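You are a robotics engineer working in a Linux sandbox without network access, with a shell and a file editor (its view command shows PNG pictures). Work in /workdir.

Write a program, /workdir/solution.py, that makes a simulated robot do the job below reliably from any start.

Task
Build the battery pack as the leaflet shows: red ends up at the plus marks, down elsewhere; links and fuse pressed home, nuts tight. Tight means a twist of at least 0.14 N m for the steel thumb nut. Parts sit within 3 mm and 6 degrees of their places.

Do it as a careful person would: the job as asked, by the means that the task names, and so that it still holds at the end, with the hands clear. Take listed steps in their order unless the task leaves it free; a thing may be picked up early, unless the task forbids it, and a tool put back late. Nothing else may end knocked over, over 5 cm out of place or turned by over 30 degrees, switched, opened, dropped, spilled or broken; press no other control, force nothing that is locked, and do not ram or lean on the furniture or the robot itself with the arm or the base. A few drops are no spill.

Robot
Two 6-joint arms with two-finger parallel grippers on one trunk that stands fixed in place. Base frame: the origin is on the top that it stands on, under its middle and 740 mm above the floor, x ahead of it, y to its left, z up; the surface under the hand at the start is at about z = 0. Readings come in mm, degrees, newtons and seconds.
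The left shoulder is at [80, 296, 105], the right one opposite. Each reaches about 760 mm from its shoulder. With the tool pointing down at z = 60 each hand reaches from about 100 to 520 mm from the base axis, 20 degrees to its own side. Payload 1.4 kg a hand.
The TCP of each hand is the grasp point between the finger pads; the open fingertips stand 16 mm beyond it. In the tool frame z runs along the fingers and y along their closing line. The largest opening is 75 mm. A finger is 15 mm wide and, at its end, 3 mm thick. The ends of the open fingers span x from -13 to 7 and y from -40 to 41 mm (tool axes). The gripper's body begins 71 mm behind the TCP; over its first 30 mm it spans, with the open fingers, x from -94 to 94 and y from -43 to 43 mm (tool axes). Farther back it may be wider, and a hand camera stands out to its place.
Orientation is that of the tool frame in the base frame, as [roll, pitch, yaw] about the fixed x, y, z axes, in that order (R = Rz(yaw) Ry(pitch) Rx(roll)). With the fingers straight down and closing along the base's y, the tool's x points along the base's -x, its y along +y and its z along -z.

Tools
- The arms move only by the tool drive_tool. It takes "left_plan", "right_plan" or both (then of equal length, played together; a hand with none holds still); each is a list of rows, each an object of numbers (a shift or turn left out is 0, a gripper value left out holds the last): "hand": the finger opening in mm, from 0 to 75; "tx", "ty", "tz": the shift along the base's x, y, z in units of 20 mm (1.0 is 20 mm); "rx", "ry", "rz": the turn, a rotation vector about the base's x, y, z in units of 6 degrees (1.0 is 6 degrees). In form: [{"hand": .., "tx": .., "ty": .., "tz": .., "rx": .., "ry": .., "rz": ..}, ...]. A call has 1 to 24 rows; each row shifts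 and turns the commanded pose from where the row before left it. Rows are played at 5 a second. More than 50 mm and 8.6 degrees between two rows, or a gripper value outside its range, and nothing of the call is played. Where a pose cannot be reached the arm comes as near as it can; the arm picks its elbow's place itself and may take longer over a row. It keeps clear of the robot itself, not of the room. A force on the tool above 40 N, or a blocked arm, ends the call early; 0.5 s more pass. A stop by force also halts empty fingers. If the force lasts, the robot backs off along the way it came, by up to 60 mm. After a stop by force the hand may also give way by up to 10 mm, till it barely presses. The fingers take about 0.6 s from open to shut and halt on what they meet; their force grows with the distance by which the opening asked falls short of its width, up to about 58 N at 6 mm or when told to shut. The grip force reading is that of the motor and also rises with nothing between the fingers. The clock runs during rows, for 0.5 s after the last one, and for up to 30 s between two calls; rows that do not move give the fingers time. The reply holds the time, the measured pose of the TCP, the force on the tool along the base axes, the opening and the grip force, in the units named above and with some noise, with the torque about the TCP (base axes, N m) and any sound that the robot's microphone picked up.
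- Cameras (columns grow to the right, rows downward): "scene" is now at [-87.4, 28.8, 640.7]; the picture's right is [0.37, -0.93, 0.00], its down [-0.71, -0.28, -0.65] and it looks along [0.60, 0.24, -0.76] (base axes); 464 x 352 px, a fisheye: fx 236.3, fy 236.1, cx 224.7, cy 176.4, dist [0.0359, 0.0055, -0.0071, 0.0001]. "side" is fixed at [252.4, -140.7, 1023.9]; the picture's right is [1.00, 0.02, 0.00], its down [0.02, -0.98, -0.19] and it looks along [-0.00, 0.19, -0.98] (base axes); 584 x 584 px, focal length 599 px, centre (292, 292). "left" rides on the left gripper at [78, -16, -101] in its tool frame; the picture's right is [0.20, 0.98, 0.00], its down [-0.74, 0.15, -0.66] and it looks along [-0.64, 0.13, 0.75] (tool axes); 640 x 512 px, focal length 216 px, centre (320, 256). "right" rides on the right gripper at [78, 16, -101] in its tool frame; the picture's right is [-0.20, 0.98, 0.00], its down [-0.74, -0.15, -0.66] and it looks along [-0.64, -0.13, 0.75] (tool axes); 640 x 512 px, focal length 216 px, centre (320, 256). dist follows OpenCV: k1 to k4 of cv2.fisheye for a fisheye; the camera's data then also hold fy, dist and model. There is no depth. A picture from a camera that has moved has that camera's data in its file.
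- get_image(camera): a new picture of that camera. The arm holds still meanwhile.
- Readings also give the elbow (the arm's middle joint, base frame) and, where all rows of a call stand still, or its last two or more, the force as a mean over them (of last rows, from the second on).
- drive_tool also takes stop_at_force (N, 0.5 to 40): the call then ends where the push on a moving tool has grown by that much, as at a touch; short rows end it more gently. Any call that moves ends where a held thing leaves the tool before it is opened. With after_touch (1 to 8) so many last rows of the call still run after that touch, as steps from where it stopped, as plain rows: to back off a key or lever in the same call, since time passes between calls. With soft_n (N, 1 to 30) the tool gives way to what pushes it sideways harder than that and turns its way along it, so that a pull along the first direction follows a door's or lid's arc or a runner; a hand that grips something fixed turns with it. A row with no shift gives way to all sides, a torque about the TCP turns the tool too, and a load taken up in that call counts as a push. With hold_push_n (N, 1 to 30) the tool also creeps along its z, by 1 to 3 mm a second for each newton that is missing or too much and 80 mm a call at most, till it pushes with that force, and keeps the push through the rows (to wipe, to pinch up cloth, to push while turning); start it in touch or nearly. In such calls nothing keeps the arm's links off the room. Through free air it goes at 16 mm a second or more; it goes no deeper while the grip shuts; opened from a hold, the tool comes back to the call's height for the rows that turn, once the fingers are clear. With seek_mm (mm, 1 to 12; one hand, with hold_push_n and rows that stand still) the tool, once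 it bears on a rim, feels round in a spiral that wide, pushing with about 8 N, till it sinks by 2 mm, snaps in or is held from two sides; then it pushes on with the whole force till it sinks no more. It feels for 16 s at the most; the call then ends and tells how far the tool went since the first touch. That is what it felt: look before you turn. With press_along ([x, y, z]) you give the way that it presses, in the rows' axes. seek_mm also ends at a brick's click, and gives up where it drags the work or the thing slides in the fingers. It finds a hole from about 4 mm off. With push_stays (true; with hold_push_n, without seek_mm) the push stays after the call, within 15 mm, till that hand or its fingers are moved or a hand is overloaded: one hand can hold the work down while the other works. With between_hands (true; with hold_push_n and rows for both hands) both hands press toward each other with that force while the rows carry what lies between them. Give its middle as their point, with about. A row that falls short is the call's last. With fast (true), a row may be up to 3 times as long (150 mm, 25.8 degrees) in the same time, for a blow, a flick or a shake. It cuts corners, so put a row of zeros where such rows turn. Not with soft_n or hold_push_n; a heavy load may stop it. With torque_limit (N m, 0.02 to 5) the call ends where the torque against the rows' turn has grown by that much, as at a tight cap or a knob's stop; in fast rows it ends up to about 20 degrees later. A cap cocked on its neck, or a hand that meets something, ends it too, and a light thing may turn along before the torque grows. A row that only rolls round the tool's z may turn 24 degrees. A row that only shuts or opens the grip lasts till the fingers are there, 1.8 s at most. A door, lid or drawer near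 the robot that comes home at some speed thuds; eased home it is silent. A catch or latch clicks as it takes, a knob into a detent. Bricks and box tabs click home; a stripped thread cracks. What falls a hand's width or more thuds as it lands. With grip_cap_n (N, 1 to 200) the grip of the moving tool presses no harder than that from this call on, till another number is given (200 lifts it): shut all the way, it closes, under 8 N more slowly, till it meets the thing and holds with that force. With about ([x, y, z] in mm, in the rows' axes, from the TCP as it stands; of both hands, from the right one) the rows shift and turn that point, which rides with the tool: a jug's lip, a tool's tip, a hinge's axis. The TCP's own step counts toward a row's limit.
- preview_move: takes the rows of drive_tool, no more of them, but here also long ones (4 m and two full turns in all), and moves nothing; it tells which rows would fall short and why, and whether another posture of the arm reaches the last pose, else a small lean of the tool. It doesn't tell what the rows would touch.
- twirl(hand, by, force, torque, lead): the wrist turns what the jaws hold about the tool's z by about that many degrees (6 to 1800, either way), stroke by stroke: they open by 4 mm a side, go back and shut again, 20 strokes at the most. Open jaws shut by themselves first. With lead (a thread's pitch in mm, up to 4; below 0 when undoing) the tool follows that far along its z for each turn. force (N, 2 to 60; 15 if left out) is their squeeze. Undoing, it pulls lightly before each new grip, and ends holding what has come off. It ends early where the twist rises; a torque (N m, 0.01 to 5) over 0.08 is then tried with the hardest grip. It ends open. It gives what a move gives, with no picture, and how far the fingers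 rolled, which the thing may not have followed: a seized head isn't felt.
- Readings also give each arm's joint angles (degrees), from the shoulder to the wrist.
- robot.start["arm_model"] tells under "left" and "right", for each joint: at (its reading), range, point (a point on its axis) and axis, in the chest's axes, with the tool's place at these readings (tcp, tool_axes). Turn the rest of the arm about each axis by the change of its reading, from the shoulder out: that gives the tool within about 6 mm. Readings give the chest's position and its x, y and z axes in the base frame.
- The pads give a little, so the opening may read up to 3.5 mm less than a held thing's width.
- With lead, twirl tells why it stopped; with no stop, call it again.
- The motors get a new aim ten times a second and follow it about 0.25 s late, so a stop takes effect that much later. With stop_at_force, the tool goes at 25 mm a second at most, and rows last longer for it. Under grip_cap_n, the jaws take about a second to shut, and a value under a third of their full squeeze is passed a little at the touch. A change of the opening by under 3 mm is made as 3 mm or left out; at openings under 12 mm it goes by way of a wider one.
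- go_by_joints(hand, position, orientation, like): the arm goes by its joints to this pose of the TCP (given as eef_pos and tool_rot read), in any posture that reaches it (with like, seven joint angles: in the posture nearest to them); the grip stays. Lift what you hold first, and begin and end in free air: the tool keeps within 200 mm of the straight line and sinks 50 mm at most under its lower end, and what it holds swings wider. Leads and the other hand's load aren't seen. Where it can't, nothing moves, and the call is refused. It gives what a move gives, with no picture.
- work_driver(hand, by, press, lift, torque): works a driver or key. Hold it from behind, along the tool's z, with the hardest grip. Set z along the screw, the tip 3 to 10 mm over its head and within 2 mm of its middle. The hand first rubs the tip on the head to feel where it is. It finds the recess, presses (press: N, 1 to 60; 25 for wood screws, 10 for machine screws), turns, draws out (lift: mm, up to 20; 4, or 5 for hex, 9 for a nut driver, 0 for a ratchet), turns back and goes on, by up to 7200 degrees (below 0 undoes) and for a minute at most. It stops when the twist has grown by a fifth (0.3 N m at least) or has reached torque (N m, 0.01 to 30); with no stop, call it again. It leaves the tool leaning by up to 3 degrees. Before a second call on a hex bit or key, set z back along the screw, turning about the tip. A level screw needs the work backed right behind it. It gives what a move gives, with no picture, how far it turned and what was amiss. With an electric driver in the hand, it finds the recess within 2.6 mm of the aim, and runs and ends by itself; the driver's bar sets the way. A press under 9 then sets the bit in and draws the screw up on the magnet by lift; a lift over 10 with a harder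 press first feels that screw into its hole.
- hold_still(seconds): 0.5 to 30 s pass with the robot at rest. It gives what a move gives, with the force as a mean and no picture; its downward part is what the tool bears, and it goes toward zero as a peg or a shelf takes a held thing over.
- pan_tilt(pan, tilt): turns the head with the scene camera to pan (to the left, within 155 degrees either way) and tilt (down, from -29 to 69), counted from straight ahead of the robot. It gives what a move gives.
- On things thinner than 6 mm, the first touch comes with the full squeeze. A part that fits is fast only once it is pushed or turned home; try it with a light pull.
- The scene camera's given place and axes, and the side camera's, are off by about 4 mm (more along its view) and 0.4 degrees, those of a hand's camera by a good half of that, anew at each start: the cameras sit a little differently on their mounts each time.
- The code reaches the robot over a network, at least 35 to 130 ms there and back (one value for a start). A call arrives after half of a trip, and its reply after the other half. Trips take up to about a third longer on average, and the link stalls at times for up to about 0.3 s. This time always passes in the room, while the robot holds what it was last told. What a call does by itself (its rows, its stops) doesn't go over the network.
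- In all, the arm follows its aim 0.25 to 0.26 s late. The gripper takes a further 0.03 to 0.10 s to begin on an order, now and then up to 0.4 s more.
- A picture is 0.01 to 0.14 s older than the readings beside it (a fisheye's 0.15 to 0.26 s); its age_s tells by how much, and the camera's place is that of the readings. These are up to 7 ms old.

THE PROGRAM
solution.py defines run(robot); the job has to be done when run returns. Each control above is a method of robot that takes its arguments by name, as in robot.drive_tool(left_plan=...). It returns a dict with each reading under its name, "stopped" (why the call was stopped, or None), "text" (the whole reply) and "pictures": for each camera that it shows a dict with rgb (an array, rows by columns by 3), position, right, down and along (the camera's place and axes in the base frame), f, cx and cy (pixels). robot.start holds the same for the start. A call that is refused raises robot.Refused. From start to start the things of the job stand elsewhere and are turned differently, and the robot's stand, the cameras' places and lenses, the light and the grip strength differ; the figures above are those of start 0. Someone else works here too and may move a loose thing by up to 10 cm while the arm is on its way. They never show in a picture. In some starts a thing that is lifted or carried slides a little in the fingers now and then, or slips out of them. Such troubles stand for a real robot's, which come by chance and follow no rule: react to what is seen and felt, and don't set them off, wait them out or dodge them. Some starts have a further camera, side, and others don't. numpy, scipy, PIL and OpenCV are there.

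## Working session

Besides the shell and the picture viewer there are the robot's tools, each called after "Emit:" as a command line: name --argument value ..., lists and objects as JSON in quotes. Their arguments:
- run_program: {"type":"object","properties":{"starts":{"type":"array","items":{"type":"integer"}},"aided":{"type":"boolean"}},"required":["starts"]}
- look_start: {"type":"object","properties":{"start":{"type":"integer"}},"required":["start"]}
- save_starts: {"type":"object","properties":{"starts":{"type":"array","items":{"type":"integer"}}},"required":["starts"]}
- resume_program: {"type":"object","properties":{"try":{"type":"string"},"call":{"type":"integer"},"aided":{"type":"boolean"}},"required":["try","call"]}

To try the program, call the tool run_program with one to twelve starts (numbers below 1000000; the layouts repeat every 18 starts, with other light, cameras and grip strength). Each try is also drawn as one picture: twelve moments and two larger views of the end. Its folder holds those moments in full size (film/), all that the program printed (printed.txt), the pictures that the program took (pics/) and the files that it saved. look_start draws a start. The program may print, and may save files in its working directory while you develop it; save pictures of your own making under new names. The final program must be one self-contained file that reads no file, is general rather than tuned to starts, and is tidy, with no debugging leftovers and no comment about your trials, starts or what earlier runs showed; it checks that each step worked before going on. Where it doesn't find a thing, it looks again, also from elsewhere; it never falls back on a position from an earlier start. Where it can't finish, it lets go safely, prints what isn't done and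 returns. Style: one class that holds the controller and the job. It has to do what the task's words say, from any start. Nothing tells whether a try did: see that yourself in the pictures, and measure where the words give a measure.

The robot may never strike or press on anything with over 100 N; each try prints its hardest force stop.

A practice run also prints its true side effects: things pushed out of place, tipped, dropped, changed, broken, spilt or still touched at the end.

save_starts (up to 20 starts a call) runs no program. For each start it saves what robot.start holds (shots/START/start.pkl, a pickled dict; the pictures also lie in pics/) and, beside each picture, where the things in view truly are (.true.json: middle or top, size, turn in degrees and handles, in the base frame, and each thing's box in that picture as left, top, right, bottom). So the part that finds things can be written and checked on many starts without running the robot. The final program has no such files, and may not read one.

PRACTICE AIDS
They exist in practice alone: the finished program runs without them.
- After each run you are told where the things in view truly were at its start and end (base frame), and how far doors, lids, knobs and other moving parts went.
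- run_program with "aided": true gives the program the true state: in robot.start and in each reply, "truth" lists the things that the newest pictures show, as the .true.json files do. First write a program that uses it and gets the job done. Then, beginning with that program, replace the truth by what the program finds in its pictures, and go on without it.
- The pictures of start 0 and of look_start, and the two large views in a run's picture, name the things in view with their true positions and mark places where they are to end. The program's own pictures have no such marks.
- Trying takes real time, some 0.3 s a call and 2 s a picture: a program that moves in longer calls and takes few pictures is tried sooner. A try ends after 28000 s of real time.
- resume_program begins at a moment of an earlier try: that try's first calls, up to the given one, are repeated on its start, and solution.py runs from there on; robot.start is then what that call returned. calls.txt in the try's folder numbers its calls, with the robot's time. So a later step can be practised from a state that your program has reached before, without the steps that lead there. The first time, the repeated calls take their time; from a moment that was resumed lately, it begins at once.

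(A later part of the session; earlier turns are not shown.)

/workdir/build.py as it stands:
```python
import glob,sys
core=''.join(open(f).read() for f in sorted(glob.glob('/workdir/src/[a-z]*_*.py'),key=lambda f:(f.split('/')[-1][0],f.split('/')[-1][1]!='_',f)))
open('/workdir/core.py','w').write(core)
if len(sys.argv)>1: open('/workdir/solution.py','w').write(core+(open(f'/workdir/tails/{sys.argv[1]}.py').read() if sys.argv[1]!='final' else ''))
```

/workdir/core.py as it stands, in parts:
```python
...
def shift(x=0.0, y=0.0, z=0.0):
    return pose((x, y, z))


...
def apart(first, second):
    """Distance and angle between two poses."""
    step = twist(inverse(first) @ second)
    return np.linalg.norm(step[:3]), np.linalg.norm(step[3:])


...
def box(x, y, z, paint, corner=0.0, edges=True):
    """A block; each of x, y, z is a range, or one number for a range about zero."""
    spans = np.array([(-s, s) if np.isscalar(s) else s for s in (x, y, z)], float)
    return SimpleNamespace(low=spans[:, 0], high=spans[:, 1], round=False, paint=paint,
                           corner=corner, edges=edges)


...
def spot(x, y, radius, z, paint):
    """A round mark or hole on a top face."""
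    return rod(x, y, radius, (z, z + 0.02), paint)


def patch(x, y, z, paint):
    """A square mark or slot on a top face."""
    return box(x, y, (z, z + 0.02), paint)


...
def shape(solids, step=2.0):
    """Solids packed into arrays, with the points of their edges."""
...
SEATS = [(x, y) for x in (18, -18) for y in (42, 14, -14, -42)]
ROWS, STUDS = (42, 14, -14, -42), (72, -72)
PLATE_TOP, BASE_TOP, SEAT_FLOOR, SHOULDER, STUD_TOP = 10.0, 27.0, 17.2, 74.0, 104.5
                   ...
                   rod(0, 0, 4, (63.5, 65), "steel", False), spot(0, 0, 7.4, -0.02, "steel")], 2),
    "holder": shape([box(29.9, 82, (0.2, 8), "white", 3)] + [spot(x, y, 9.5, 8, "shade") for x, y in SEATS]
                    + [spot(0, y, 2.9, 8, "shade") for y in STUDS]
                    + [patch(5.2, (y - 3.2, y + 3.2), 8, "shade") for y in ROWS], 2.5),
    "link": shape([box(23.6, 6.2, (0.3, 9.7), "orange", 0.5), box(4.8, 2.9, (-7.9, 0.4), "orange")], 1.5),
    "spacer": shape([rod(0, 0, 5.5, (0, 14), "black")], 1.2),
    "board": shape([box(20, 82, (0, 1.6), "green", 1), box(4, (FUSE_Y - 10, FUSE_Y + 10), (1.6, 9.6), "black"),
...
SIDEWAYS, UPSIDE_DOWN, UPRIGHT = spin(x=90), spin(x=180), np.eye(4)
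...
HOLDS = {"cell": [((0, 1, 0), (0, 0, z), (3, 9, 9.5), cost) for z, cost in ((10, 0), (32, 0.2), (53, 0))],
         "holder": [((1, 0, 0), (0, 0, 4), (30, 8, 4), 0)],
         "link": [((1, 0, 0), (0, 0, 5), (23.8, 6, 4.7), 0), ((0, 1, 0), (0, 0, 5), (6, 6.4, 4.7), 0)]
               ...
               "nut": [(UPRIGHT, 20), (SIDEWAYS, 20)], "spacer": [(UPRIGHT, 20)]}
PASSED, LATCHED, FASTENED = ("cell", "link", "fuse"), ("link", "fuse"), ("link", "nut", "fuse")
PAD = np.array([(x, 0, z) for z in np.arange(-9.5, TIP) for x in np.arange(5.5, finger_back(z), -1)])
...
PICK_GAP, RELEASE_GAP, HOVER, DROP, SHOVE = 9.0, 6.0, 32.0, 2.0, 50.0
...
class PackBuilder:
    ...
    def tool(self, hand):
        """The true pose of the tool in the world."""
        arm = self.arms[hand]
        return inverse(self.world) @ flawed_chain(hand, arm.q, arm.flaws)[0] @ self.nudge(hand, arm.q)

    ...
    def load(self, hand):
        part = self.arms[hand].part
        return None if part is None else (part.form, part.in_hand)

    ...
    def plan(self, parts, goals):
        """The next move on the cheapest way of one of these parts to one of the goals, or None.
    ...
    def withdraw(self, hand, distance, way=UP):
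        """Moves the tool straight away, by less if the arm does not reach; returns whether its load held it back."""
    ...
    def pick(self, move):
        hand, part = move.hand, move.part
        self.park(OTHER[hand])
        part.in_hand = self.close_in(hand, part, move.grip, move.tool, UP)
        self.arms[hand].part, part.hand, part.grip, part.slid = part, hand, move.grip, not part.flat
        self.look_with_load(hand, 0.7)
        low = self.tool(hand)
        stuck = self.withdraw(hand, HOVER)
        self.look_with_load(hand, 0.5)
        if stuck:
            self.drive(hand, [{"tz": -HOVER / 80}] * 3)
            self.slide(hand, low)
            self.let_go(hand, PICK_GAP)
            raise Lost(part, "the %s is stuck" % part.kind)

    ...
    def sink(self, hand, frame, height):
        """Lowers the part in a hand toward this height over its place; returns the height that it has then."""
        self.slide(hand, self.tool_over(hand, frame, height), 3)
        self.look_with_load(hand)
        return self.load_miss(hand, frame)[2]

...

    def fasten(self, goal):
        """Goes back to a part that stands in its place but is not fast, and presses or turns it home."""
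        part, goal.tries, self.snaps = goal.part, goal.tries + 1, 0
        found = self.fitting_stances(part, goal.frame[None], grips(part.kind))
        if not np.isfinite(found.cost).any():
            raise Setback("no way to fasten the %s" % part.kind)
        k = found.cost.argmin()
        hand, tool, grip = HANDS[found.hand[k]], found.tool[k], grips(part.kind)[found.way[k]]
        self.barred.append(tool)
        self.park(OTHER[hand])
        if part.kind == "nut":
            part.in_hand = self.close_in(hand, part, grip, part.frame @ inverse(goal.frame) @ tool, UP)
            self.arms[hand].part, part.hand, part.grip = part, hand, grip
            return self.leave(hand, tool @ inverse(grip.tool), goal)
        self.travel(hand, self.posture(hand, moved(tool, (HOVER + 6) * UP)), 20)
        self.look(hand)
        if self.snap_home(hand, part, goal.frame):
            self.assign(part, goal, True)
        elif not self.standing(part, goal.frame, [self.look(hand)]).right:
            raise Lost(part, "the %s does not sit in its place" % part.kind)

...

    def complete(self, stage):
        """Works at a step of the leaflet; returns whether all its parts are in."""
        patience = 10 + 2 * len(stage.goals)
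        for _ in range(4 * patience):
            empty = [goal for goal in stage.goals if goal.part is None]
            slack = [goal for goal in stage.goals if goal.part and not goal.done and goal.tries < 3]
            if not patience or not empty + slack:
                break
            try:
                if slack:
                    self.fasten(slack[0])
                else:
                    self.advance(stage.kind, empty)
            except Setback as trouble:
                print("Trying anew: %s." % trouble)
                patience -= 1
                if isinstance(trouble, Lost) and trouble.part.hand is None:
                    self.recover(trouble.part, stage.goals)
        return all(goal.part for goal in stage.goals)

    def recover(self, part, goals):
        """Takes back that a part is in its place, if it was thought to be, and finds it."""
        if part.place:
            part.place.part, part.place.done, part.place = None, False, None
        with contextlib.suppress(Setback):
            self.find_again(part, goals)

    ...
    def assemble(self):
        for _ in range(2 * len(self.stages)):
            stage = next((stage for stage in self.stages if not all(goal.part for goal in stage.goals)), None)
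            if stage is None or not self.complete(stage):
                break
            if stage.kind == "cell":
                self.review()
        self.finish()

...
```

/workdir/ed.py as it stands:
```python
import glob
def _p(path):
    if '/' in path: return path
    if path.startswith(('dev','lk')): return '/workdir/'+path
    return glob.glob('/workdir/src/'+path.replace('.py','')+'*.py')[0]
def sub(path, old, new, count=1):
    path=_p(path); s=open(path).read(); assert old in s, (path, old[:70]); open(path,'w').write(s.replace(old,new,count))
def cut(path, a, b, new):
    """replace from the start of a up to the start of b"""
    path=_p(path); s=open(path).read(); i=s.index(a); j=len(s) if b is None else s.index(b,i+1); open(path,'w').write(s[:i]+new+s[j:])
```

View /workdir/v/tmp.png

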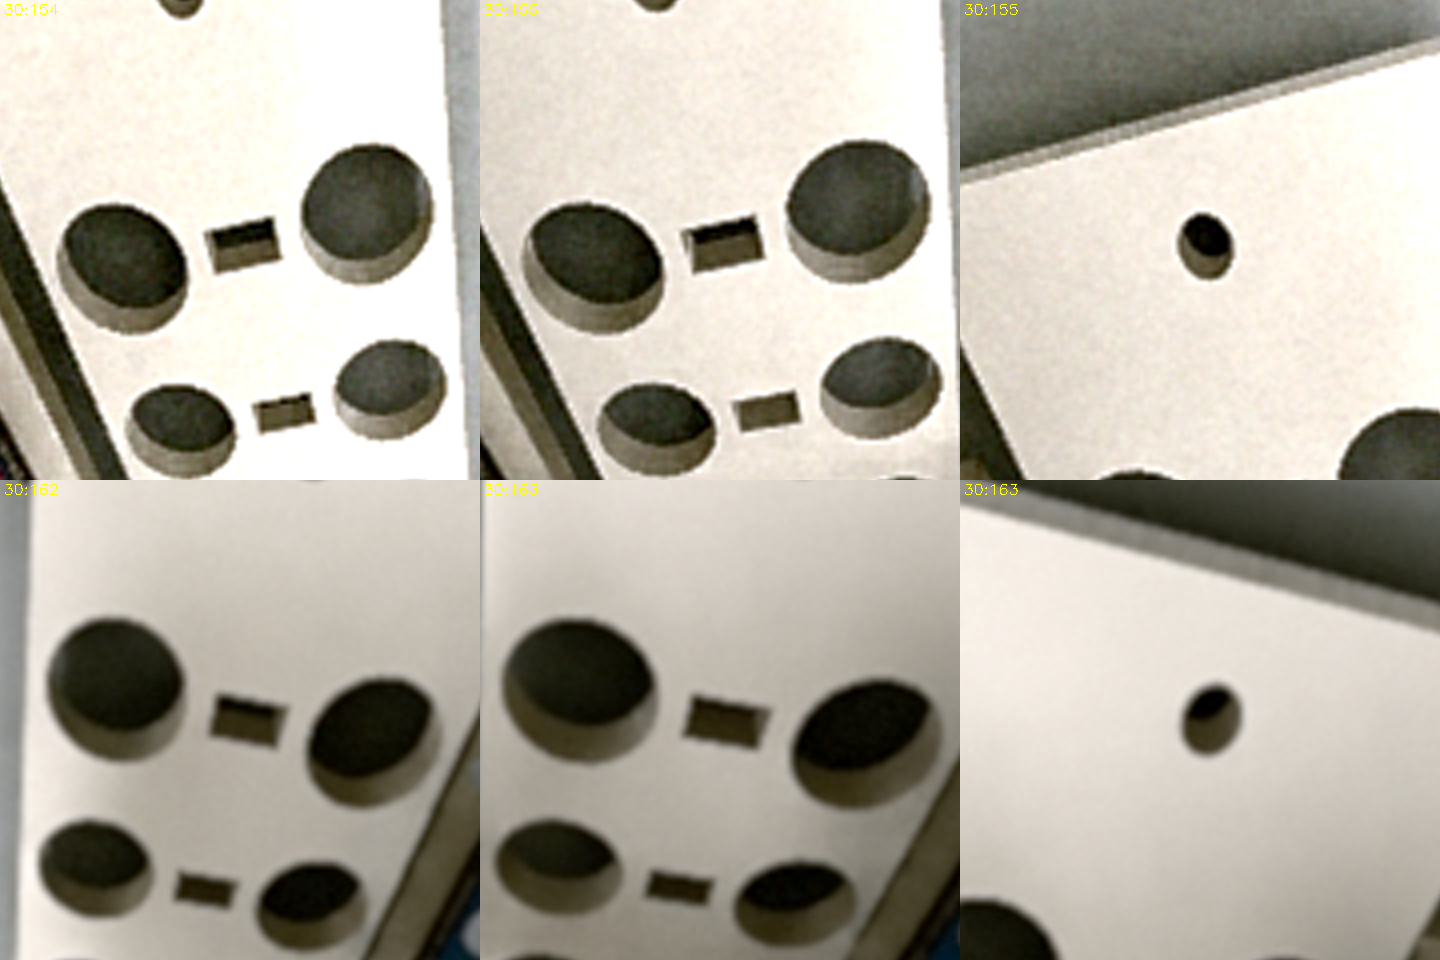

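```bash
cd /workdir && cat src/e1_motion.py; sed -n 1,110p src/b_model.py
```

```text
OUT_OF_REACH = "out of reach"


class Setback(Exception):
    """A step did not go as planned; the part is looked for and tried anew."""


class Lost(Setback):
    """A part is not where it was thought to be."""

    def __init__(self, part, reason):
        super().__init__(reason)
        self.part = part


def waypoints(poses, pace):
    """Poses on the straight ways between these, at most pace mm apart."""
    found = poses[:1]
    for start, end in zip(poses, poses[1:]):
        count = int(np.max(np.divide(apart(start, end), (pace, min(8, pace / 2))))) + 1
        found += [between(start, end, (k + 1) / count) for k in range(count)]
    return found


def rows_along(poses):
    """The rows of drive_tool that lead from the first of these poses through the others."""
    steps = [np.r_[(end - start)[:3, 3] / 20, angles(end[:3, :3] @ start[:3, :3].T) / 6]
             for start, end in zip(poses, poses[1:])]
    return [dict(zip(("tx", "ty", "tz", "rx", "ry", "rz"), step.tolist())) for step in steps]


class PackBuilder:
    """Drives both arms, keeps a model of the table and builds the pack."""

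    def __init__(self, robot):
        self.robot = robot
        self.random = np.random.default_rng(1)
        self.world, self.snaps, self.watcher = shift(320), 0, None
        self.arms = {hand: SimpleNamespace(
            flaws=np.zeros(len(FLAW_SPREAD)), flaw_cover=np.diag(FLAW_SPREAD ** 2), sightings=[], nudge=None,
            gains=[], part=None, ahead=[]) for hand in HANDS}
        self.note(robot.start)
        for hand, arm in self.arms.items():
            arm.given_mount = inverse(arm.read) @ camera_frame(robot.start["pictures"][hand])
            arm.mount = arm.given_mount
        self.plus = PLUS_LAYOUT
        self.base = base_shape(self.plus)
        self.leaflet = shift(145) @ spin(y=14)
        self.parts, self.stages, self.barred, self.misses, self.relays, self.surveyed = [], [], [], [], {}, False

    # ------------------------------------------------------------ where the arms are

    def note(self, reply):
        """Takes the readings from a reply of the robot."""
        self.snaps += "heard: snap" in reply["text"]
        for hand, arm in self.arms.items():
            rotation = Rotation.from_euler("xyz", reply[hand + "_tool_rot"], degrees=True).as_matrix()
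            arm.read, arm.width = pose(reply[hand + "_eef_pos"], rotation), reply[hand + "_width"]
            arm.q = joints_for(hand, arm.read)
        return reply

    def nudge(self, hand, q):
        """What the last picture showed beyond the model of the arm; it fades as the arm moves on."""
        if self.arms[hand].nudge is None:
            return np.eye(4)
        there, miss = self.arms[hand].nudge
        return untwist(miss * np.exp(-np.sum((q - there) ** 2) / 35 ** 2))

    def tool(self, hand):
        """The true pose of the tool in the world."""
        arm = self.arms[hand]
        return inverse(self.world) @ flawed_chain(hand, arm.q, arm.flaws)[0] @ self.nudge(hand, arm.q)

    def postures(self, hand, tools):
        """The joint readings at which the model of the arm has these tool poses."""
        flaws = self.arms[hand].flaws
        true = joints_for(hand, inverse(foot_flaw(hand, flaws)) @ self.world @ tools @ inverse(untwist(flaws[24:])))
        return true - joint_flaws(hand, true - joint_flaws(hand, true - flaws[:6], flaws), flaws)

    def aimed(self, hand, tool):
        """The joint readings for a tool pose, allowing for what the last picture showed."""
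        return self.postures(hand, tool @ inverse(self.nudge(hand, self.postures(hand, tool))))

    def posture(self, hand, tool):
        q = self.aimed(hand, tool)
        if joint_room(q) < -2:
            raise Setback("the %s hand does not reach there" % hand)
        return q

    # ------------------------------------------------------------ what is in the way

    def landmarks(self):
        return [(form, np.eye(4)) for form in [self.base] + FIXTURE]

    def scenery(self):
        fixed = [(form, np.eye(4)) for form in [TABLE] + FITTINGS + ROOM]
        return fixed + [(LEAFLET, self.leaflet), (STAND, inverse(self.world))]

    def resting(self, but=None):
        """The parts that no hand holds."""
        return [(part.form, part.frame) for part in self.parts if part is not but and part.hand is None]

    def obstacles(self, but=None):
        unseen = [] if self.surveyed else [(shape([box((-300, 200), 420, (0, 78), "mat", edges=False)]), np.eye(4))]
        return self.landmarks() + self.scenery() + self.resting(but) + unseen

    def balls(self, hand, q, width, load=None):
        """Balls that fill the arm at postures (n, 6), with a load of (shape, pose in the tool)."""
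        tool, centres, lines = flawed_chain(hand, q, self.arms[hand].flaws)
        local, radii = gripper_balls(hand, round(width))
        if load is not None:
            points = load[0].points[::len(load[0].points) // 60 + 1]
            local, radii = np.vstack([local, apply(load[1], points)]), np.r_[radii, np.full(len(points), 1.5)]
        points = np.concatenate([apply(tool, local), arm_balls(centres, lines)[:, 3:]], 1)
        return apply(inverse(self.world), points), np.r_[radii, ARM_RADII[3:]]

    def load(self, hand):
        part = self.arms[hand].part
        return None if part is None else (part.form, part.in_hand)

    def gaps(self, hand, q, width, bodies):
        """Clearance of the arm with its load, at postures (n, 6), from the bodies and the other arm."""
        other = self.arms[OTHER[hand]]
        centres, radii = self.balls(hand, q, width, self.load(hand))
        gaps = clearance(centres, radii, bodies)
        for posture in [other.q] + other.ahead:
            (theirs,), their_radii = self.balls(OTHER[hand], posture[None], other.width, self.load(OTHER[hand]))
            near = ball_gaps(centres[:, ::6], radii[::6], theirs[::3], their_radii[::3]) < 130
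            gaps[near] = np.minimum(gaps[near], ball_gaps(centres[near], radii, theirs, their_radii))
        return gaps

    # ------------------------------------------------------------ moving

    def drive(self, hand, rows, **options):
        """Plays rows with one hand; returns why the robot stopped them, if it did."""
        try:
            reply = self.note(self.robot.drive_tool(**{hand + "_plan": rows}, **options))
        except self.robot.Refused as refusal:
            raise Setback("a move was refused: %s" % refusal) from refusal
        return reply["stopped"] or (OUT_OF_REACH if OUT_OF_REACH in reply["text"] else None)

    def follow(self, hand, postures, pace, width=None, **options):
        """Leads an arm through postures; returns why it was stopped, if it was.

        Where something holds the arm back, its aim is taken back toward where it is.
        """
        arm = self.arms[hand]
        poses = waypoints([arm.read, *chain(hand, np.array(postures))[0]], pace)
        for first in range(0, len(poses) - 1, 24):
            some = poses[first:first + 25]
            rows = rows_along(some)
            if width is not None and not first:
                rows[0]["hand"] = float(width)
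            stopped = self.drive(hand, rows, **options)
            if stopped:
                return stopped
            lag = apart(arm.read, some[-1])[0]
            if lag > 25:
                eased = between(some[-1], arm.read, min(1 - 20 / lag, 80 / lag))
                self.drive(hand, rows_along(waypoints([some[-1], eased], 45)))
                return "held back"
        return None

    def steps(self, hand, start, goal, pace):
        """Postures on the straight line of the joints, about pace mm apart."""
        tools = chain(hand, np.linspace(start, goal, 7))[0]
        moves = twist(inverse(tools[:-1]) @ tools[1:])
        length = 6 * max(np.linalg.norm(moves[:, :3], axis=1).max(), 4 * np.linalg.norm(moves[:, 3:], axis=1).max())
        return np.linspace(start, goal, int(length / pace) + 2)[1:]

    def route(self, hand, goal, width):
        """Postures to pass on a way to the goal that keeps clear of everything."""
        start, bodies = self.arms[hand].q, self.obstacles()
        ends = np.array([start, goal])
        end_gaps, end_places = self.gaps(hand, ends, width, bodies), chain(hand, ends)[0][:, :3, 3]
        end_rooms = joint_room(ends, width)

        def clear(q):
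            away = np.linalg.norm(chain(hand, q)[0][:, None, :3, 3] - end_places, axis=2)
            needed = np.minimum(margin, (end_gaps - 1.5 + margin * away / 110).min(1))
            needed_room = np.minimum(margin / 2 - 1, (end_rooms - 0.5 + margin * away / 200).min(1))
            return (self.gaps(hand, q, width, bodies) >= needed) & (joint_room(q, width) >= needed_room)

        def length(a, b):
            return np.linalg.norm((a - b) * (1, 1, 0.8, 0.6, 0.6, 0.4), axis=-1)

        def onward(here):
            for k, node in enumerate(nodes):
                yield (length(here, node) + 3, 1.5 * length(node, goal), k or None,
                       lambda node=node: node if clear(self.steps(hand, here, node, 9)).all() else None)

        middle = (start + goal) / 2
        lifts = [(0, -lift, bend * lift, tip * lift, 0, 0) for lift in (7, 15, 28) for bend, tip in ((0, 0), (-0.8, 1))]
        above = [joints_for(hand, moved(chain(hand, ends)[0], height * UP)) for height in (25, 60, 110)]
        for margin in (13, 9, 5):
            if clear(self.steps(hand, start, goal, 9)).all():
                return [goal]
            scatter = self.random.normal(size=(100, 6)) * (22, 20, 20, 25, 20, 25)
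            nodes = np.vstack([q + lifts for q in (start, middle, goal)] + above + [
                PARKED, middle - (0, 20, 10, 0, 0, 0) + scatter[:60],
                start + scatter[60:80] / 2, goal + scatter[80:] / 2])
            nodes = nodes[joint_room(nodes) > 1]
            nodes = np.vstack([goal, nodes[clear(nodes)]])
            found = cheapest(start, onward, 300)
            if found is not None:
                return found[1]
        raise Setback("no clear way for the %s hand" % hand)

    def travel(self, hand, goal, width=None):
        """Takes the arm through free air to a posture, slowly where that is tight, setting the opening on the way."""
        arm, watcher, self.watcher = self.arms[hand], self.watcher, None
        if watcher == OTHER[hand]:
            self.park(watcher)
        if width is None and np.abs(goal - arm.q).max() < 1:
            return
        for stride in (3, 1):
            widest, path = max(arm.width, width or 0), []
            stops = [arm.q] + self.route(hand, goal, widest)
            for start, end in zip(stops, stops[1:]):
                steps = self.steps(hand, start, end, 12)
                tight = self.gaps(hand, steps, widest, self.obstacles()) < 12
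                path += [*steps[tight | (np.arange(len(steps))[::-1] % stride == 0)], end]
            stopped = self.follow(hand, path, 45, width)
            if stopped in (None, OUT_OF_REACH) and np.abs(goal - arm.q).max() < 5:
                return
            if arm.part:
                self.check_hold(hand)
        raise Setback("the %s hand did not get through: %s" % (hand, stopped))

    def slide(self, hand, tool, pace=10, **options):
        """Moves the tool along a straight line; returns why it was stopped, if it was."""
        start = self.tool(hand)
        count = int(apart(start, tool)[0] / 25) + 1
        path = [self.posture(hand, between(start, tool, (k + 1) / count)) for k in range(count)]
        return self.follow(hand, path, pace, **options)

    def press(self, hand, force, rows=8, **options):
        """Pushes straight down with this force, eases off and takes back most of the bend that is left in the wrist."""
        arm, tool = self.arms[hand], self.tool(hand)
        ends = chain(hand, self.postures(hand, np.array([tool, moved(tool, -5 * UP)])))[0][:, :3, 3]
        way, before = unit(ends[1] - ends[0]).tolist(), arm.q
        self.drive(hand, [{}] * rows, hold_push_n=force, press_along=way, **options)
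        if force > 6:
            self.drive(hand, [{}] * 4, hold_push_n=3, press_along=way)
        unbent = np.r_[arm.q[:3], before[1:4].sum() - arm.q[1:3].sum(), before[4:]]
        bend = (arm.read - chain(hand, unbent)[0])[:3, 3]
        if np.linalg.norm(bend) > 10:
            self.drive(hand, rows_along(waypoints([arm.read, moved(arm.read, bend - 5 * unit(bend))], 6)[:25]))

    def settle(self, hand, tool, across=0.5, along=1.0, point=(0, 0, TIP)):
        """Nudges the tool, against the friction of the joints, till a point of it is this near across and in height.

        Returns whether something is in the way.
        """
        before, strain, asked = np.inf, 0.0, self.tool(hand)[:3, 3]
        for _ in range(6):
            now = self.tool(hand)
            miss = apply(now, point) - apply(tool, point)
            size = np.linalg.norm(miss)
            if np.hypot(*miss[:2]) < across and abs(miss[2]) < along and apart(now, tool)[1] < 0.4 + across / 2:
                break
            strain += size * (size > max(1.8, 0.75 * before))
            if strain > 9:
                self.slide(hand, moved(now, now[:3, 3] - asked))
                return True
            aim = between(now, tool, 1 if size > 2.5 else 0.65)
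            if self.slide(hand, aim):
                return apart(self.tool(hand), tool)[0] > 2 * across + 1
            before, asked = size, asked + aim[:3, 3] - now[:3, 3]
        return False

    def back_off(self, hand):
        """Draws a hand straight back till its arm is well clear of the room."""
        arm = self.arms[hand]
        q = joints_for(hand, np.array([moved(arm.read, (-back, 0, 0)) for back in range(0, 121, 20)]))
        clear = self.gaps(hand, q, arm.width, self.scenery()).argmax()
        if clear:
            self.follow(hand, q[1:clear + 2], 21)

    def park(self, hand, alone=False):
        """Takes an arm out of the way. If it cannot get there and need not move alone, the other arm goes first."""
        try:
            if np.abs(self.arms[hand].q - PARKED).max() > 4:
                self.travel(hand, PARKED)
        except Setback as trouble:
            if alone or isinstance(trouble, Lost):
                raise
            self.park(OTHER[hand], alone=True)
            self.park(hand, alone=True)


# ---------------------------------------------------------------- shapes of things

PAINT = {"mat": (62, 95, 128), "plate": (125, 128, 126), "black": (24, 23, 22), "pit": (10, 9, 9),
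         "shade": (52, 54, 50), "white": (222, 218, 204), "mark": (205, 200, 200), "rail": (180, 174, 165),
         "red": (185, 38, 30), "cell": (45, 128, 168), "orange": (205, 98, 24), "green": (10, 90, 42),
         "yellow": (195, 165, 20), "fuse": (22, 88, 195), "steel": (170, 166, 155), "fins": (85, 82, 84),
         "hand": (30, 29, 28), "paper": (205, 198, 185)}
PALETTE = np.array(list(PAINT.values()), float)
CODE = {name: k for k, name in enumerate(PAINT)}


def box(x, y, z, paint, corner=0.0, edges=True):
    """A block; each of x, y, z is a range, or one number for a range about zero."""
    spans = np.array([(-s, s) if np.isscalar(s) else s for s in (x, y, z)], float)
    return SimpleNamespace(low=spans[:, 0], high=spans[:, 1], round=False, paint=paint,
                           corner=corner, edges=edges)


def rod(x, y, radius, z, paint, edges=True):
    solid = box((x - radius, x + radius), (y - radius, y + radius), z, paint, edges=edges)
    solid.round = True
    return solid


def spot(x, y, radius, z, paint):
    """A round mark or hole on a top face."""
    return rod(x, y, radius, (z, z + 0.02), paint)


def patch(x, y, z, paint):
    """A square mark or slot on a top face."""
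    return box(x, y, (z, z + 0.02), paint)


def outline(solid, step):
    """Points on the edges of a solid and the edges' directions there."""
    low, high = solid.low, solid.high
    flat = high[2] - low[2] < 0.1
    points, along = [], []
    if solid.round:
        radius = (high[0] - low[0]) / 2
        a = np.linspace(0, 2 * np.pi, max(12, int(2 * np.pi * radius / step)), endpoint=False)
        for z in (high[2],) if flat else (low[2], high[2]):
            points.append(np.c_[low[0] + radius * (1 + np.cos(a)), low[1] + radius * (1 + np.sin(a)), 0 * a + z])
            along.append(np.c_[-np.sin(a), np.cos(a), 0 * a])
        return np.vstack(points), np.vstack(along)
    for axis in range(2 if flat or solid.corner > 1 else 3):
        trim = solid.corner + 0.8
        length = high[axis] - low[axis] - 2 * trim
        if length < 0:
            continue
        count = int(length / max(step, length / 45)) + 1
        i, j = (axis + 1) % 3, (axis + 2) % 3
        for u, v in itertools.product((low[i], high[i]), (low[j], high[j])):
            line = np.zeros((count, 3))
            line[:, axis], line[:, i], line[:, j] = low[axis] + trim + length * (np.arange(count) + 0.5) / count, u, v
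            if not flat or line[0, 2] == high[2]:
                points.append(line)
                along.append(np.tile(np.eye(3)[axis], (count, 1)))
    return np.vstack(points + [np.zeros((0, 3))]), np.vstack(along + [np.zeros((0, 3))])


def shape(solids, step=2.0):
    """Solids packed into arrays, with the points of their edges."""
    low, high = np.array([s.low for s in solids]), np.array([s.high for s in solids])
    drawn = [(k, *outline(s, step)) for k, s in enumerate(solids) if s.edges]
    drawn.append((0, np.zeros((0, 3)), np.zeros((0, 3))))
    return SimpleNamespace(
        solids=solids, low=low, high=high, step=step, round=np.array([s.round for s in solids]),
        paint=np.array([CODE[s.paint] for s in solids]), bulky=high[:, 2] - low[:, 2] > 0.1,
        least=low.min(0), most=high.max(0), owner=np.concatenate([np.full(len(p), k) for k, p, _ in drawn]),
        points=np.vstack([p for _, p, _ in drawn]), along=np.vstack([a for _, _, a in drawn]))


def distance_to(form, points):
    """Signed distance from points, in the shape's frame, to the shape."""
    if len(points) > 3000:
        return np.concatenate([distance_to(form, half) for half in np.array_split(points, 2)])
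    low, high, is_round = form.low[form.bulky], form.high[form.bulky], form.round[form.bulky]
    offset = np.abs(points[:, None] - (low + high) / 2)
    gap = offset - (high - low) / 2
    if is_round.any():
        gap[:, is_round, 0] = np.hypot(offset[:, is_round, 0], offset[:, is_round, 1]) - (high - low)[is_round, 0] / 2
        gap[:, is_round, 1] = -1e3
    outside = np.maximum(gap, 0)
    return (np.sqrt(np.einsum("ijk,ijk->ij", outside, outside)) + np.minimum(gap.max(2), 0)).min(1)


def trace(bodies, origin, rays):
    """First hit of each ray among (shape, pose) bodies: its range, paint and body."""
    reach, paint, which = np.full(len(rays), 1e5), np.zeros(len(rays), int), np.full(len(rays), -1)
    for number, (form, frame) in enumerate(bodies):
        start = (origin - frame[:3, 3]) @ frame[:3, :3]
        way = rays @ frame[:3, :3] + 1e-12
        a, b = (form.least - start) / way, (form.most - start) / way
        enter, leave = np.minimum(a, b).max(1), np.maximum(a, b).min(1)
        near = np.flatnonzero((enter <= leave) & (leave > 0) & (enter < reach))
        if not len(near):
            continue
        way = way[near]
        spans = []
        for axis in range(3):
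            a = (form.low[:, axis] - start[axis]) / way[:, axis, None]
            b = (form.high[:, axis] - start[axis]) / way[:, axis, None]
            spans.append((np.minimum(a, b), np.maximum(a, b)))
        enter, leave = np.maximum(spans[0][0], spans[1][0]), np.minimum(spans[0][1], spans[1][1])
        if form.round.any():
            low, high = form.low[form.round, :2], form.high[form.round, :2]
```

```bash
cd /workdir && grep -n "holder" src/c*.py src/e2*.py src/a*.py; sed -n '/def detect/,/^    def [a-ce-z]/p' src/e2_look.py; grep -n "UPSIDE_DOWN =\|UPSIDE_DOWN,.*=" src/*.py; python - <<'E'
import json,glob
for n in range(18):
    s=set()
    for f in glob.glob('/workdir/shots/%d/pics/*.true.json'%n):
        J=json.load(open(f)); J=J if isinstance(J,list) else J.get('things',J)
        s|={(t['centre'][0],t['tilt']) for t in J if 'spacer' in t['name']}
    print(n,[t for _,t in s],end=' ')
E
```

```text
src/c2_find.py:22:LOOKS = {"holder": looks("white", (0, 0, 6), (35, 150), [UPRIGHT], 8),
    def detect(self, views, kinds, rechecked=False):
        """Adds the parts that are missing from the model and that these views show."""
        for kind in kinds:
            missing = NEEDED[kind] - sum(part.kind == kind for part in self.parts)
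            if missing > 0:
                bodies = self.landmarks()[:1] + self.landmarks()[2:] + [(form, np.eye(4)) for form in FITTINGS]
                others = self.landmarks() + self.scenery() + self.resting()
                fits = search(kind, views, bodies + self.resting(), others, self.free_place, self.misgiving,
                              missing, self.random)
                self.parts += [SimpleNamespace(kind=kind, form=SHAPES[kind], frame=fit.frame, flat=fit.flat,
                                               doubtful=fit.misgiving > 0.1, rechecked=rechecked, hand=None,
                                               place=None, regrips=0, slid=False, misjudged=False) for fit in fits]
src/c2_find.py:7:SIDEWAYS, UPSIDE_DOWN, UPRIGHT = spin(x=90), spin(x=180), np.eye(4)
0 [0, 0] 1 [0, 0] 2 [0, 0] 3 [0, 0] 4 [0, 0] 5 [0] 6 [0, 0] 7 [0, 0] 8 [0, 90] 9 [0, 0] 10 [0, 0] 11 [0, 0] 12 [0, 0] 13 [0, 0] 14 [0, 0] 15 [0, 0] 16 [0, 0] 17 [0, 0] 
```

```bash
cd /workdir && sed -n 1,40p src/c2_find.py; grep -n "^def " src/c2_find.py; sed -n '/^def refit/,/^def [a-qs-z]/p' src/c2_find.py; sed -n '/^def search/,/^def [a-rt-z]/p' src/c2_find.py
```

```text
# ---------------------------------------------------------------- finding parts

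WORK_LOW, WORK_HIGH = np.array([-390.0, -560, 0]), np.array([300.0, 580, 125])
LEVELS = (0.0, PLATE_TOP, 18.0, 22.0)
SIDEWAYS, UPSIDE_DOWN, UPRIGHT = spin(x=90), spin(x=180), np.eye(4)
LEANING = [spin(x=52), spin(x=130), spin(y=28) @ SIDEWAYS, spin(y=-28) @ SIDEWAYS]
# Poses in which a part fills nearly the same room.
TWINS = {"link": [shift(z=5) @ spin(x=angle) @ shift(z=-5) for angle in (90, 180, 270)],
         "fuse": [shift(z=11.1) @ UPSIDE_DOWN], "board": [spin(z=180)]}


def looks(paint, anchor, size, rests, slack):
    """How a kind is searched for: the paint, place and size of a telling blob, and its ways to lie.

    A part that seems within slack degrees of lying flat is also tried flat.
    """
    return SimpleNamespace(paint=paint, anchor=np.array(anchor, float), size=size, rests=rests, slack=slack)


LOOKS = {"holder": looks("white", (0, 0, 6), (35, 150), [UPRIGHT], 8),
         "board": looks("green", (0, 0, 2), (20, 120), [UPRIGHT, spin(y=25), spin(y=-25)], 8),
         "cell": looks("red", (0, 0, 60), (5, 26), [UPRIGHT, SIDEWAYS, UPSIDE_DOWN], 15),
         "link": looks("orange", (0, 0, 4), (9, 45), [SIDEWAYS, UPSIDE_DOWN, UPRIGHT] + LEANING, 15),
         "fuse": looks("fuse", (0, 0, 4), (6, 24), [SIDEWAYS, UPSIDE_DOWN] + LEANING, 20),
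         "spacer": looks("black", (0, 0, 7), (7, 20), [UPRIGHT, SIDEWAYS], 25),
         "nut": looks("steel", (0, 0, 9), (7, 26), [UPRIGHT, SIDEWAYS, UPSIDE_DOWN], 20)}


def middle_of(form):
    return (form.least + form.most) / 2


def ways_to_lie(kind, step):
    upright_rod = [SHAPES[kind].round.all() and abs(rest[2, 2]) > 0.99 for rest in LOOKS[kind].rests]
    return np.array([spin(z=heading) @ rest for rest, any_heading in zip(LOOKS[kind].rests, upright_rod)
                     for heading in ([0] if any_heading else range(0, 360, step))])


14:def looks(paint, anchor, size, rests, slack):
31:def middle_of(form):
35:def ways_to_lie(kind, step):
41:def paint_map(view):
51:def corners(solid):
60:def known_map(view, bodies, paint):
79:def steel_map(view):
91:def evidence(view, bodies, paint):
106:def lookup(proof, points):
115:def seeds(kind, proofs, free):
151:def probes(kind):
161:def agreement(kind, proofs, frames, reach):
184:def set_down(form, frame, count=1):
191:def poses_by_paint(kind, seed, proofs, flat, random):
219:def poses_by_edges(kind, seed, views, others):
239:def overlap(kind, frame, views, others):
263:def merit_of(kind, edges, paint):
268:def views_of(point, radius, views, bodies, count):
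287:def level_doubt(frame, across, height, tilt, heading):
292:def laid_flat(kind, frame):
307:def fit_resting(kind, frame, views, others, spans, flat):
317:def likely_pose(kind, frame, cover, views, others, random):
332:def refit(kind, frame, doubts, views, others, random, guesses=()):
360:def best_fit(kind, frames, views, others, spans, allowed):
373:def search(kind, views, bodies, others, free, misgiving, wanted, random):
407:def plus_marks(views, bodies):
419:def leaflet_in(views):
def refit(kind, frame, doubts, views, others, random, guesses=()):
    """Fits a part to views within the first doubt.

    If it clearly fits better within one of the later, wider doubts, near one of the guessed poses or as one
    of its twins, that fit is taken.
    """
    def fit_from(middle, cover, start, handicap):
        spans = (4, 3, 2, 2) if start is None else (7, 5, 4, 3, 2, 2)
        fit = align(views, [(SHAPES[kind], middle)], others, middle, cover, spans, start, 12)
        fit.merit, fit.far = merit_of(kind, fit.score, overlap(kind, fit.frame, views, others)), handicap > 0
        fit.good = (fit.count >= 12 + 18 * (handicap > 0.08) and fit.score > 0.15
                    and fit.merit > max(0.37, 3.5 * handicap))
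        fit.good = fit.good or fit.count > 200 and fit.score > 0.32 + handicap
        fit.absent, fit.rank = fit.count >= 35 and fit.merit < 0.24, fit.merit + fit.good - handicap
        return fit

    fits = [fit_from(frame, doubts[0], None, 0)]
    for cover, handicap, enough in zip(doubts[1:], (0.08, 0.16), (0.9, 0.55)):
        if max(fit.merit for fit in fits) < enough:
            fits.append(fit_from(frame, cover, likely_pose(kind, frame, cover, views, others, random), handicap))
    if fits[0].merit < 0.75:
        fits += [fit_from(guess, doubts[1] / 8, None, 0.08) for guess in guesses]
    best = max(fits[:2] + [fit for fit in fits[2:] if fit.good], key=lambda fit: fit.rank)
    twins = [fit_from(best.frame @ twin, doubt(0.7, 2), None, 0.12) for twin in TWINS.get(kind, []) if best.merit < 0.8]
    enough = best.merit + (0.25 if kind == "fuse" else 0.12)
    return max([best] + [fit for fit in twins if fit.good and fit.merit > enough], key=lambda fit: fit.merit)


def best_fit(kind, frames, views, others, spans, allowed):
def search(kind, views, bodies, others, free, misgiving, wanted, random):
    """Up to so many parts of a kind, beside the known bodies, that the views show.

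    free tells where a part can be, and misgiving how much less a fit counts there.
    """
    proofs, form, found = [evidence(view, bodies, LOOKS[kind].paint) for view in views], SHAPES[kind], []

    def vacant(point):
        return free(point) and all(distance_to(form, apply(inverse(fit.frame), [point]))[0] > 3 for fit in found)

    for seed in itertools.islice(seeds(kind, proofs, vacant), wanted + 10):
        known = others + [(form, fit.frame) for fit in found]
        best = views_of(seed, min(35, np.max(form.most - form.least) / 2), views, known, 4)
        if len(best) < 2:
            continue
        near, fit = [proof for proof in proofs if id(proof.view) in map(id, best)], None
        if kind == "nut":
            fit = best_fit(kind, poses_by_edges(kind, seed, best[:3], known), best, known, (3, 2, 2), vacant)
        for flat in (True, False):
            if kind != "nut" and (fit is None or fit.merit < 0.85):
                frames = poses_by_paint(kind, seed, near, flat, random)
                frames = sorted(frames, key=lambda frame: -overlap(kind, frame, best[:3], known))[:2]
                frames += [frame @ twin for frame in frames[:1] for twin in TWINS.get(kind, [])]
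                other = best_fit(kind, frames, best, known, (5, 4, 3, 2, 2), vacant)
                fit = other if fit is None or other is not None and other.merit > fit.merit else fit
        if fit is not None and fit.merit > {"nut": 0.56, "spacer": 0.55}.get(kind, 0.45):
            fit.misgiving = misgiving(apply(fit.frame, middle_of(form))) + 0.11 * (kind == "spacer" and not fit.flat)
            fit.merit -= fit.misgiving
            found.append(fit)
        if sum(fit.merit > 0.7 for fit in found) >= wanted:
            break
    return sorted(found, key=lambda fit: -fit.merit)[:wanted]


def plus_marks(views, bodies):
```

```bash
cd /workdir && ls -d runs/02[5-9]_* runs/03[015]_* | wc -l; cat runs/02[5-9]_*/out.txt runs/03[015]_*/out.txt | grep "Trying anew: the [a-z]* is not in" | awk '{print $4}' | sort | uniq -c; grep -A14 "board is not in" runs/0[23]*/out.txt | grep -v "look " | cut -c1-190; sed -n '/^def poses_by_paint/,/^def poses_by_e/p' src/c2_find.py; sed -n 110,149p src/b_model.py
```

```text
66
      1 board
      9 cell
      1 fuse
      4 holder
      5 link
      4 nut
runs/031_start111/out.txt:Trying anew: the board is not in the right hand.
runs/031_start111/out.txt-   standing 3 WRONG board e0.14/203 o0.03 BAD [-0.0 0.0 -0.1] 0.2deg 
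runs/031_start111/out.txt- detect 3 views 1s bo[-239 243 0]0.79
runs/031_start111/out.txt-== call 1063 t=1441 board 1 cpu 215 MB 332
runs/031_start111/out.txt- plan 0.2s ('right', 'pick', 'tilt', 20, '[-236.9 242.2 21.2]', 'cost 2.6', 'w25')
runs/031_start111/out.txt-   sight board OK e0.88/194 o0.57 moved [-0.2 -0.3 0.0] 0.2deg ERR [-0.2 0.3 0.1]
runs/031_start111/out.txt-   settle 1 [-0.2 -0.8 19.2] -> [0.4 -0.1 1.2] 0.2deg
runs/031_start111/out.txt-   sight board OK e0.86/190 o0.56 moved [0.5 0.2 -0.0] 0.2deg ERR [0.4 0.5 0.1]
runs/031_start111/out.txt-   settle 1 [-0.1 -0.4 15.7] -> [0.3 -0.1 -0.1] 0.3deg
def poses_by_paint(kind, seed, proofs, flat, random):
    """Likely poses of a coloured part: its ways to lie at the seed are jostled, and the best live on."""
    form = SHAPES[kind]
    middle, size = pose(middle_of(form)), np.max(form.most - form.least)
    frames = pose(seed) @ ways_to_lie(kind, 15) @ pose(-LOOKS[kind].anchor)
    if flat:
        frames = np.array([low for frame in frames if np.abs(frame[2, :3]).max() > 0.99
                           for low in set_down(form, frame, 2)])
    frames = frames @ middle
    spread = np.array([2 + 0.15 * size, 2 + 0.15 * size, 0, 0, 0, 8] if flat else [2 + 0.1 * size] * 2 + [3, 8, 8, 8])
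    for scale, survivors in zip(np.geomspace(1, 0.1, 9), (36, 24, 16, 12, 10, 8, 8, 6, 6)):
        count = 800 // len(frames) + 1
        moves = scale * spread * random.normal(size=(count, 6)) * (random.random((count, 6)) < 0.6)
        moves[0] = 0
        tries = np.repeat(frames[:, None], count, 1)
        tries[..., :3, :3] = Rotation.from_rotvec(moves[:, 3:], degrees=True).as_matrix() @ tries[..., :3, :3]
        tries[..., :3, 3] += moves[:, :3]
        merit = agreement(kind, proofs, tries.reshape(-1, 4, 4) @ inverse(middle), 0.5 + 0.05 * scale * size)
        merit, kept = merit.reshape(len(frames), -1), []
        for k in np.argsort(-merit.max(1)):
            frame = tries[k, merit[k].argmax()]
            alike = [abs(frame[2, 3] - other[2, 3]) < 3.5 and apart(frame, other)[1] < 22 for other in kept]
            if len(kept) < survivors and not any(alike) and merit[k].max() > merit.max() - 0.3 * scale - 0.08:
                kept.append(frame)
        frames = np.array(kept)
    return list(frames @ inverse(middle)) if merit.max() > 0.45 else []


def poses_by_edges(kind, seed, views, others):
            low, high = form.low[form.round, :2], form.high[form.round, :2]
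            centre, flat = (low + high) / 2 - start[:2], (way[:, :2] ** 2).sum(1)[:, None]
            middle = way[:, :2] @ centre.T / flat
            half = middle ** 2 - ((centre ** 2).sum(1) - (high - low)[:, 0] ** 2 / 4) / flat
            half = np.where(half > 0, np.sqrt(np.abs(half)), -1.0)
            enter[:, form.round], leave[:, form.round] = middle - half, middle + half
        enter, leave = np.maximum(enter, spans[2][0]), np.minimum(leave, spans[2][1])
        enter[(enter > leave) | (enter < 1)] = 1e6
        first = enter.argmin(1)
        hit = enter[np.arange(len(near)), first]
        closer = hit < reach[near]
        near = near[closer]
        reach[near], paint[near], which[near] = hit[closer], form.paint[first[closer]], number
    return reach, paint, which


def clearance(centres, radii, bodies, far=16.0):
    """Least gap between each set of balls (sets, balls, 3) and the bodies; far at the most."""
    gaps = np.full(len(centres), far)
    low, high = centres - (radii[:, None] + far), centres + (radii[:, None] + far)
    set_low, set_high = low.min(1), high.max(1)
    for form, frame in bodies:
        middle = apply(frame, (form.least + form.most) / 2)
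        half = np.abs(frame[:3, :3]) @ (form.most - form.least) / 2
        sets = np.flatnonzero(((set_low < middle + half) & (set_high > middle - half)).all(1) & (gaps > -20))
        if len(sets):
            row, ball = np.nonzero(((low[sets] < middle + half) & (high[sets] > middle - half)).all(2))
            local = (centres[sets[row], ball] - frame[:3, 3]) @ frame[:3, :3]
            np.minimum.at(gaps, sets[row], distance_to(form, local) - radii[ball])
    return gaps


def ball_gaps(centres, radii, others, other_radii):
    """Least gap between each set of balls (sets, balls, 3) and one other set."""
    gaps = np.empty(len(centres))
    for k, balls in enumerate(centres):
        squares = (balls ** 2).sum(1)[:, None] + (others ** 2).sum(1) - 2 * balls @ others.T
        gaps[k] = (np.sqrt(np.abs(squares)) - radii[:, None] - other_radii).min()
    return gaps
```

```bash
cd /workdir && cat > /tmp/x.py <<'E'
import sys; sys.path.insert(0,'/workdir')
from ed import *
sub('b2_','''    "holder": shape([box(29.9, 82, (0.2, 8), "white", 3)] + [spot(x, y, 9.5, 8, "shade") for x, y in SEATS]
                    + [spot(0, y, 2.9, 8, "shade") for y in STUDS]
                    + [patch(5.2, (y - 3.2, y + 3.2), 8, "shade") for y in ROWS], 2.5),
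''','''    "holder": shape([box(29.9, 82, (0.2, 8), "white", 3)]
                    + [spot(x, y, 9.5, z, "shade") for z in (8, 0.18) for x, y in SEATS]
                    + [spot(0, y, 2.9, z, "shade") for z in (8, 0.18) for y in STUDS]
                    + [patch(5.2, (y - 3.2, y + 3.2), z, "shade") for z in (8, 0.18) for y in ROWS], 2.5),
''')
sub('b_','"""A round mark or hole on a top face."""','"""A round mark or hole on a top or bottom face."""')
sub('b_','"""A square mark or slot on a top face."""','"""A square mark or slot on a top or bottom face."""')
sub('d_','''"holder": [((1, 0, 0), (0, 0, 4), (30, 8, 4), 0)],''','''"holder": [((1, 0, 0), (0, y, 4), (30, 8, 4), cost) for y, cost in ((0, 0), (26, 2))],''')
sub('d_','''PASSED, LATCHED, FASTENED = ("cell", "link", "fuse"),''','''PASSED, LATCHED, FASTENED = ("cell", "holder", "link", "fuse"),''')
sub('e4_','''        low = self.tool(hand)
        stuck = self.withdraw(hand, HOVER)
''','''        low = self.tool(hand)
        if part.kind == "holder" and apart(part.frame, shift(z=SHOULDER))[0] < 12:
            for height in (6, 14, 24):
                self.sink(hand, part.frame, height)
        stuck = self.withdraw(hand, HOVER)
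''')
sub('e4_','''"""Lowers the part in a hand toward this height over its place; returns the height that it has then."""''','''"""Eases the part in a hand toward this height over its place; returns the height that it has then."""''')
sub('e4_','''    def fasten(self, goal):''','''    def unassign(self, part):
        part.place.part, part.place.done, part.place = None, False, None

    def fasten(self, goal):''')
sub('e5_','''    def complete(self, stage):
        """Works at a step of the leaflet; returns whether all its parts are in."""
''','''    def due(self):
        """The first step of the leaflet that lacks a part, or None."""
        return next((stage for stage in self.stages if not all(goal.part for goal in stage.goals)), None)

    def make_fast(self, goal, stage):
        """Fastens a part that stands at its goal.

        The holder's two faces look alike, but links snap into one only. If the holder has had a fall and takes
        no link, the link is taken out to be laid aside, and the holder is to go on anew the other way up.
        """
        link, holder = goal.part, next(part for part in self.parts if part.kind == "holder")
        if not (stage.kind == "link" and goal.tries and holder.rechecked) or any(each.done for each in stage.goals):
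            return self.fasten(goal)
        move = self.plan([link], [goal])
        if move is None or move.act != self.pick:
            return self.fasten(goal)
        self.pick(move)
        self.unassign(link)
        self.unassign(holder)
        link.misjudged, goal.tries, holder.frame = True, 0, holder.frame @ shift(z=8.2) @ UPSIDE_DOWN

    def complete(self, stage):
        """Works at a step of the leaflet; returns whether all its parts are in or an earlier step has to be redone."""
''')
sub('e5_','''                break
            try:
                if slack:
                    self.fasten(slack[0])
''','''                break
            if empty and self.due() is not stage and not any(part.hand for part in self.parts):
                return True
            try:
                if slack:
                    self.make_fast(slack[0], stage)
''')
sub('e5_','''            part.place.part, part.place.done, part.place = None, False, None
''','''            self.unassign(part)
''')
sub('e5_','''            stage = next((stage for stage in self.stages if not all(goal.part for goal in stage.goals)), None)
''','''            stage = self.due()
''')
E
python /tmp/x.py && python build.py && cat ck.py | head -30 && cat dry2.py | head -60; ls runs/035_start130/ck | sort -n | tr '\n' ' '
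```

```text
"""ck(run,call) -> PackBuilder from a checkpoint (offline, no robot)"""
from core import *
import core,pickle,time,sys
def ck(run,call):
    b=PackBuilder.__new__(PackBuilder); vars(b).update(pickle.load(open(f'/workdir/runs/{run}/ck/{call}.pkl','rb'))); b.relays={}
    for p in b.parts: p.form=SHAPES[p.kind]; p.misjudged=getattr(p,"misjudged",False)
    b.watcher=None; b.misses=getattr(b,"misses",[])
    for a in b.arms.values(): a.ahead=[]
    return b
def todo(b):
    for s in b.stages:
        g=[g for g in s.goals if g.part is None]
        if g:
            parts=[p for p in b.parts if p.kind==s.kind and p.place is None]
            return [p for p in parts if p.hand] or parts,g
def desc(m): return None if m is None else (m.hand,m.act.__name__,m.tool[:3,3].round(1),round(float(m.cost),2))
np.set_printoptions(precision=2,suppress=True,linewidth=170)
"""dry run of one stage from real checkpoints: python dry2.py kind run..."""
from dry import *
from ck import ck
import re
kind=sys.argv[1]
for run in sys.argv[2:]:
    m=re.search(r'== call (\d+) t=\d+ %s'%kind,open(f'runs/{run}/out.txt').read())
    if not m: continue
    b=ck(run,int(m[1])); b.robot=Dry(b); b.note(b.robot.reply()); b.barred=[]
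    for p in b.parts: p.rechecked=True
    b.stages=[s for s in b.stages if s.kind==kind]
    for s in b.stages:
        for g in s.goals: g.tries=0
    PackBuilder.review=lambda s: None
    print(run,int(run.split('start')[1])%18,end=' ')
    try: b.assemble()
    except Skip: print('SKIP')
54.pkl 66.pkl 94.pkl 111.pkl 134.pkl 153.pkl 186.pkl 202.pkl 235.pkl 251.pkl 271.pkl 286.pkl 302.pkl 321.pkl 346.pkl 365.pkl 383.pkl 399.pkl 420.pkl 445.pkl 489.pkl 506.pkl 513.pkl 524.pkl 545.pkl 560.pkl 579.pkl 782.pkl 791.pkl 806.pkl 828.pkl 1067.pkl 1080.pkl 1102.pkl 1319.pkl 1334.pkl 1350.pkl 1568.pkl 1582.pkl 1611.pkl 1632.pkl 1647.pkl 1669.pkl 1701.pkl 1723.pkl 1741.pkl 1762.pkl 1878.pkl 1893.pkl 1902.pkl 1914.pkl 1929.pkl 1943.pkl 2078.pkl 2097.pkl 2121.pkl 
```

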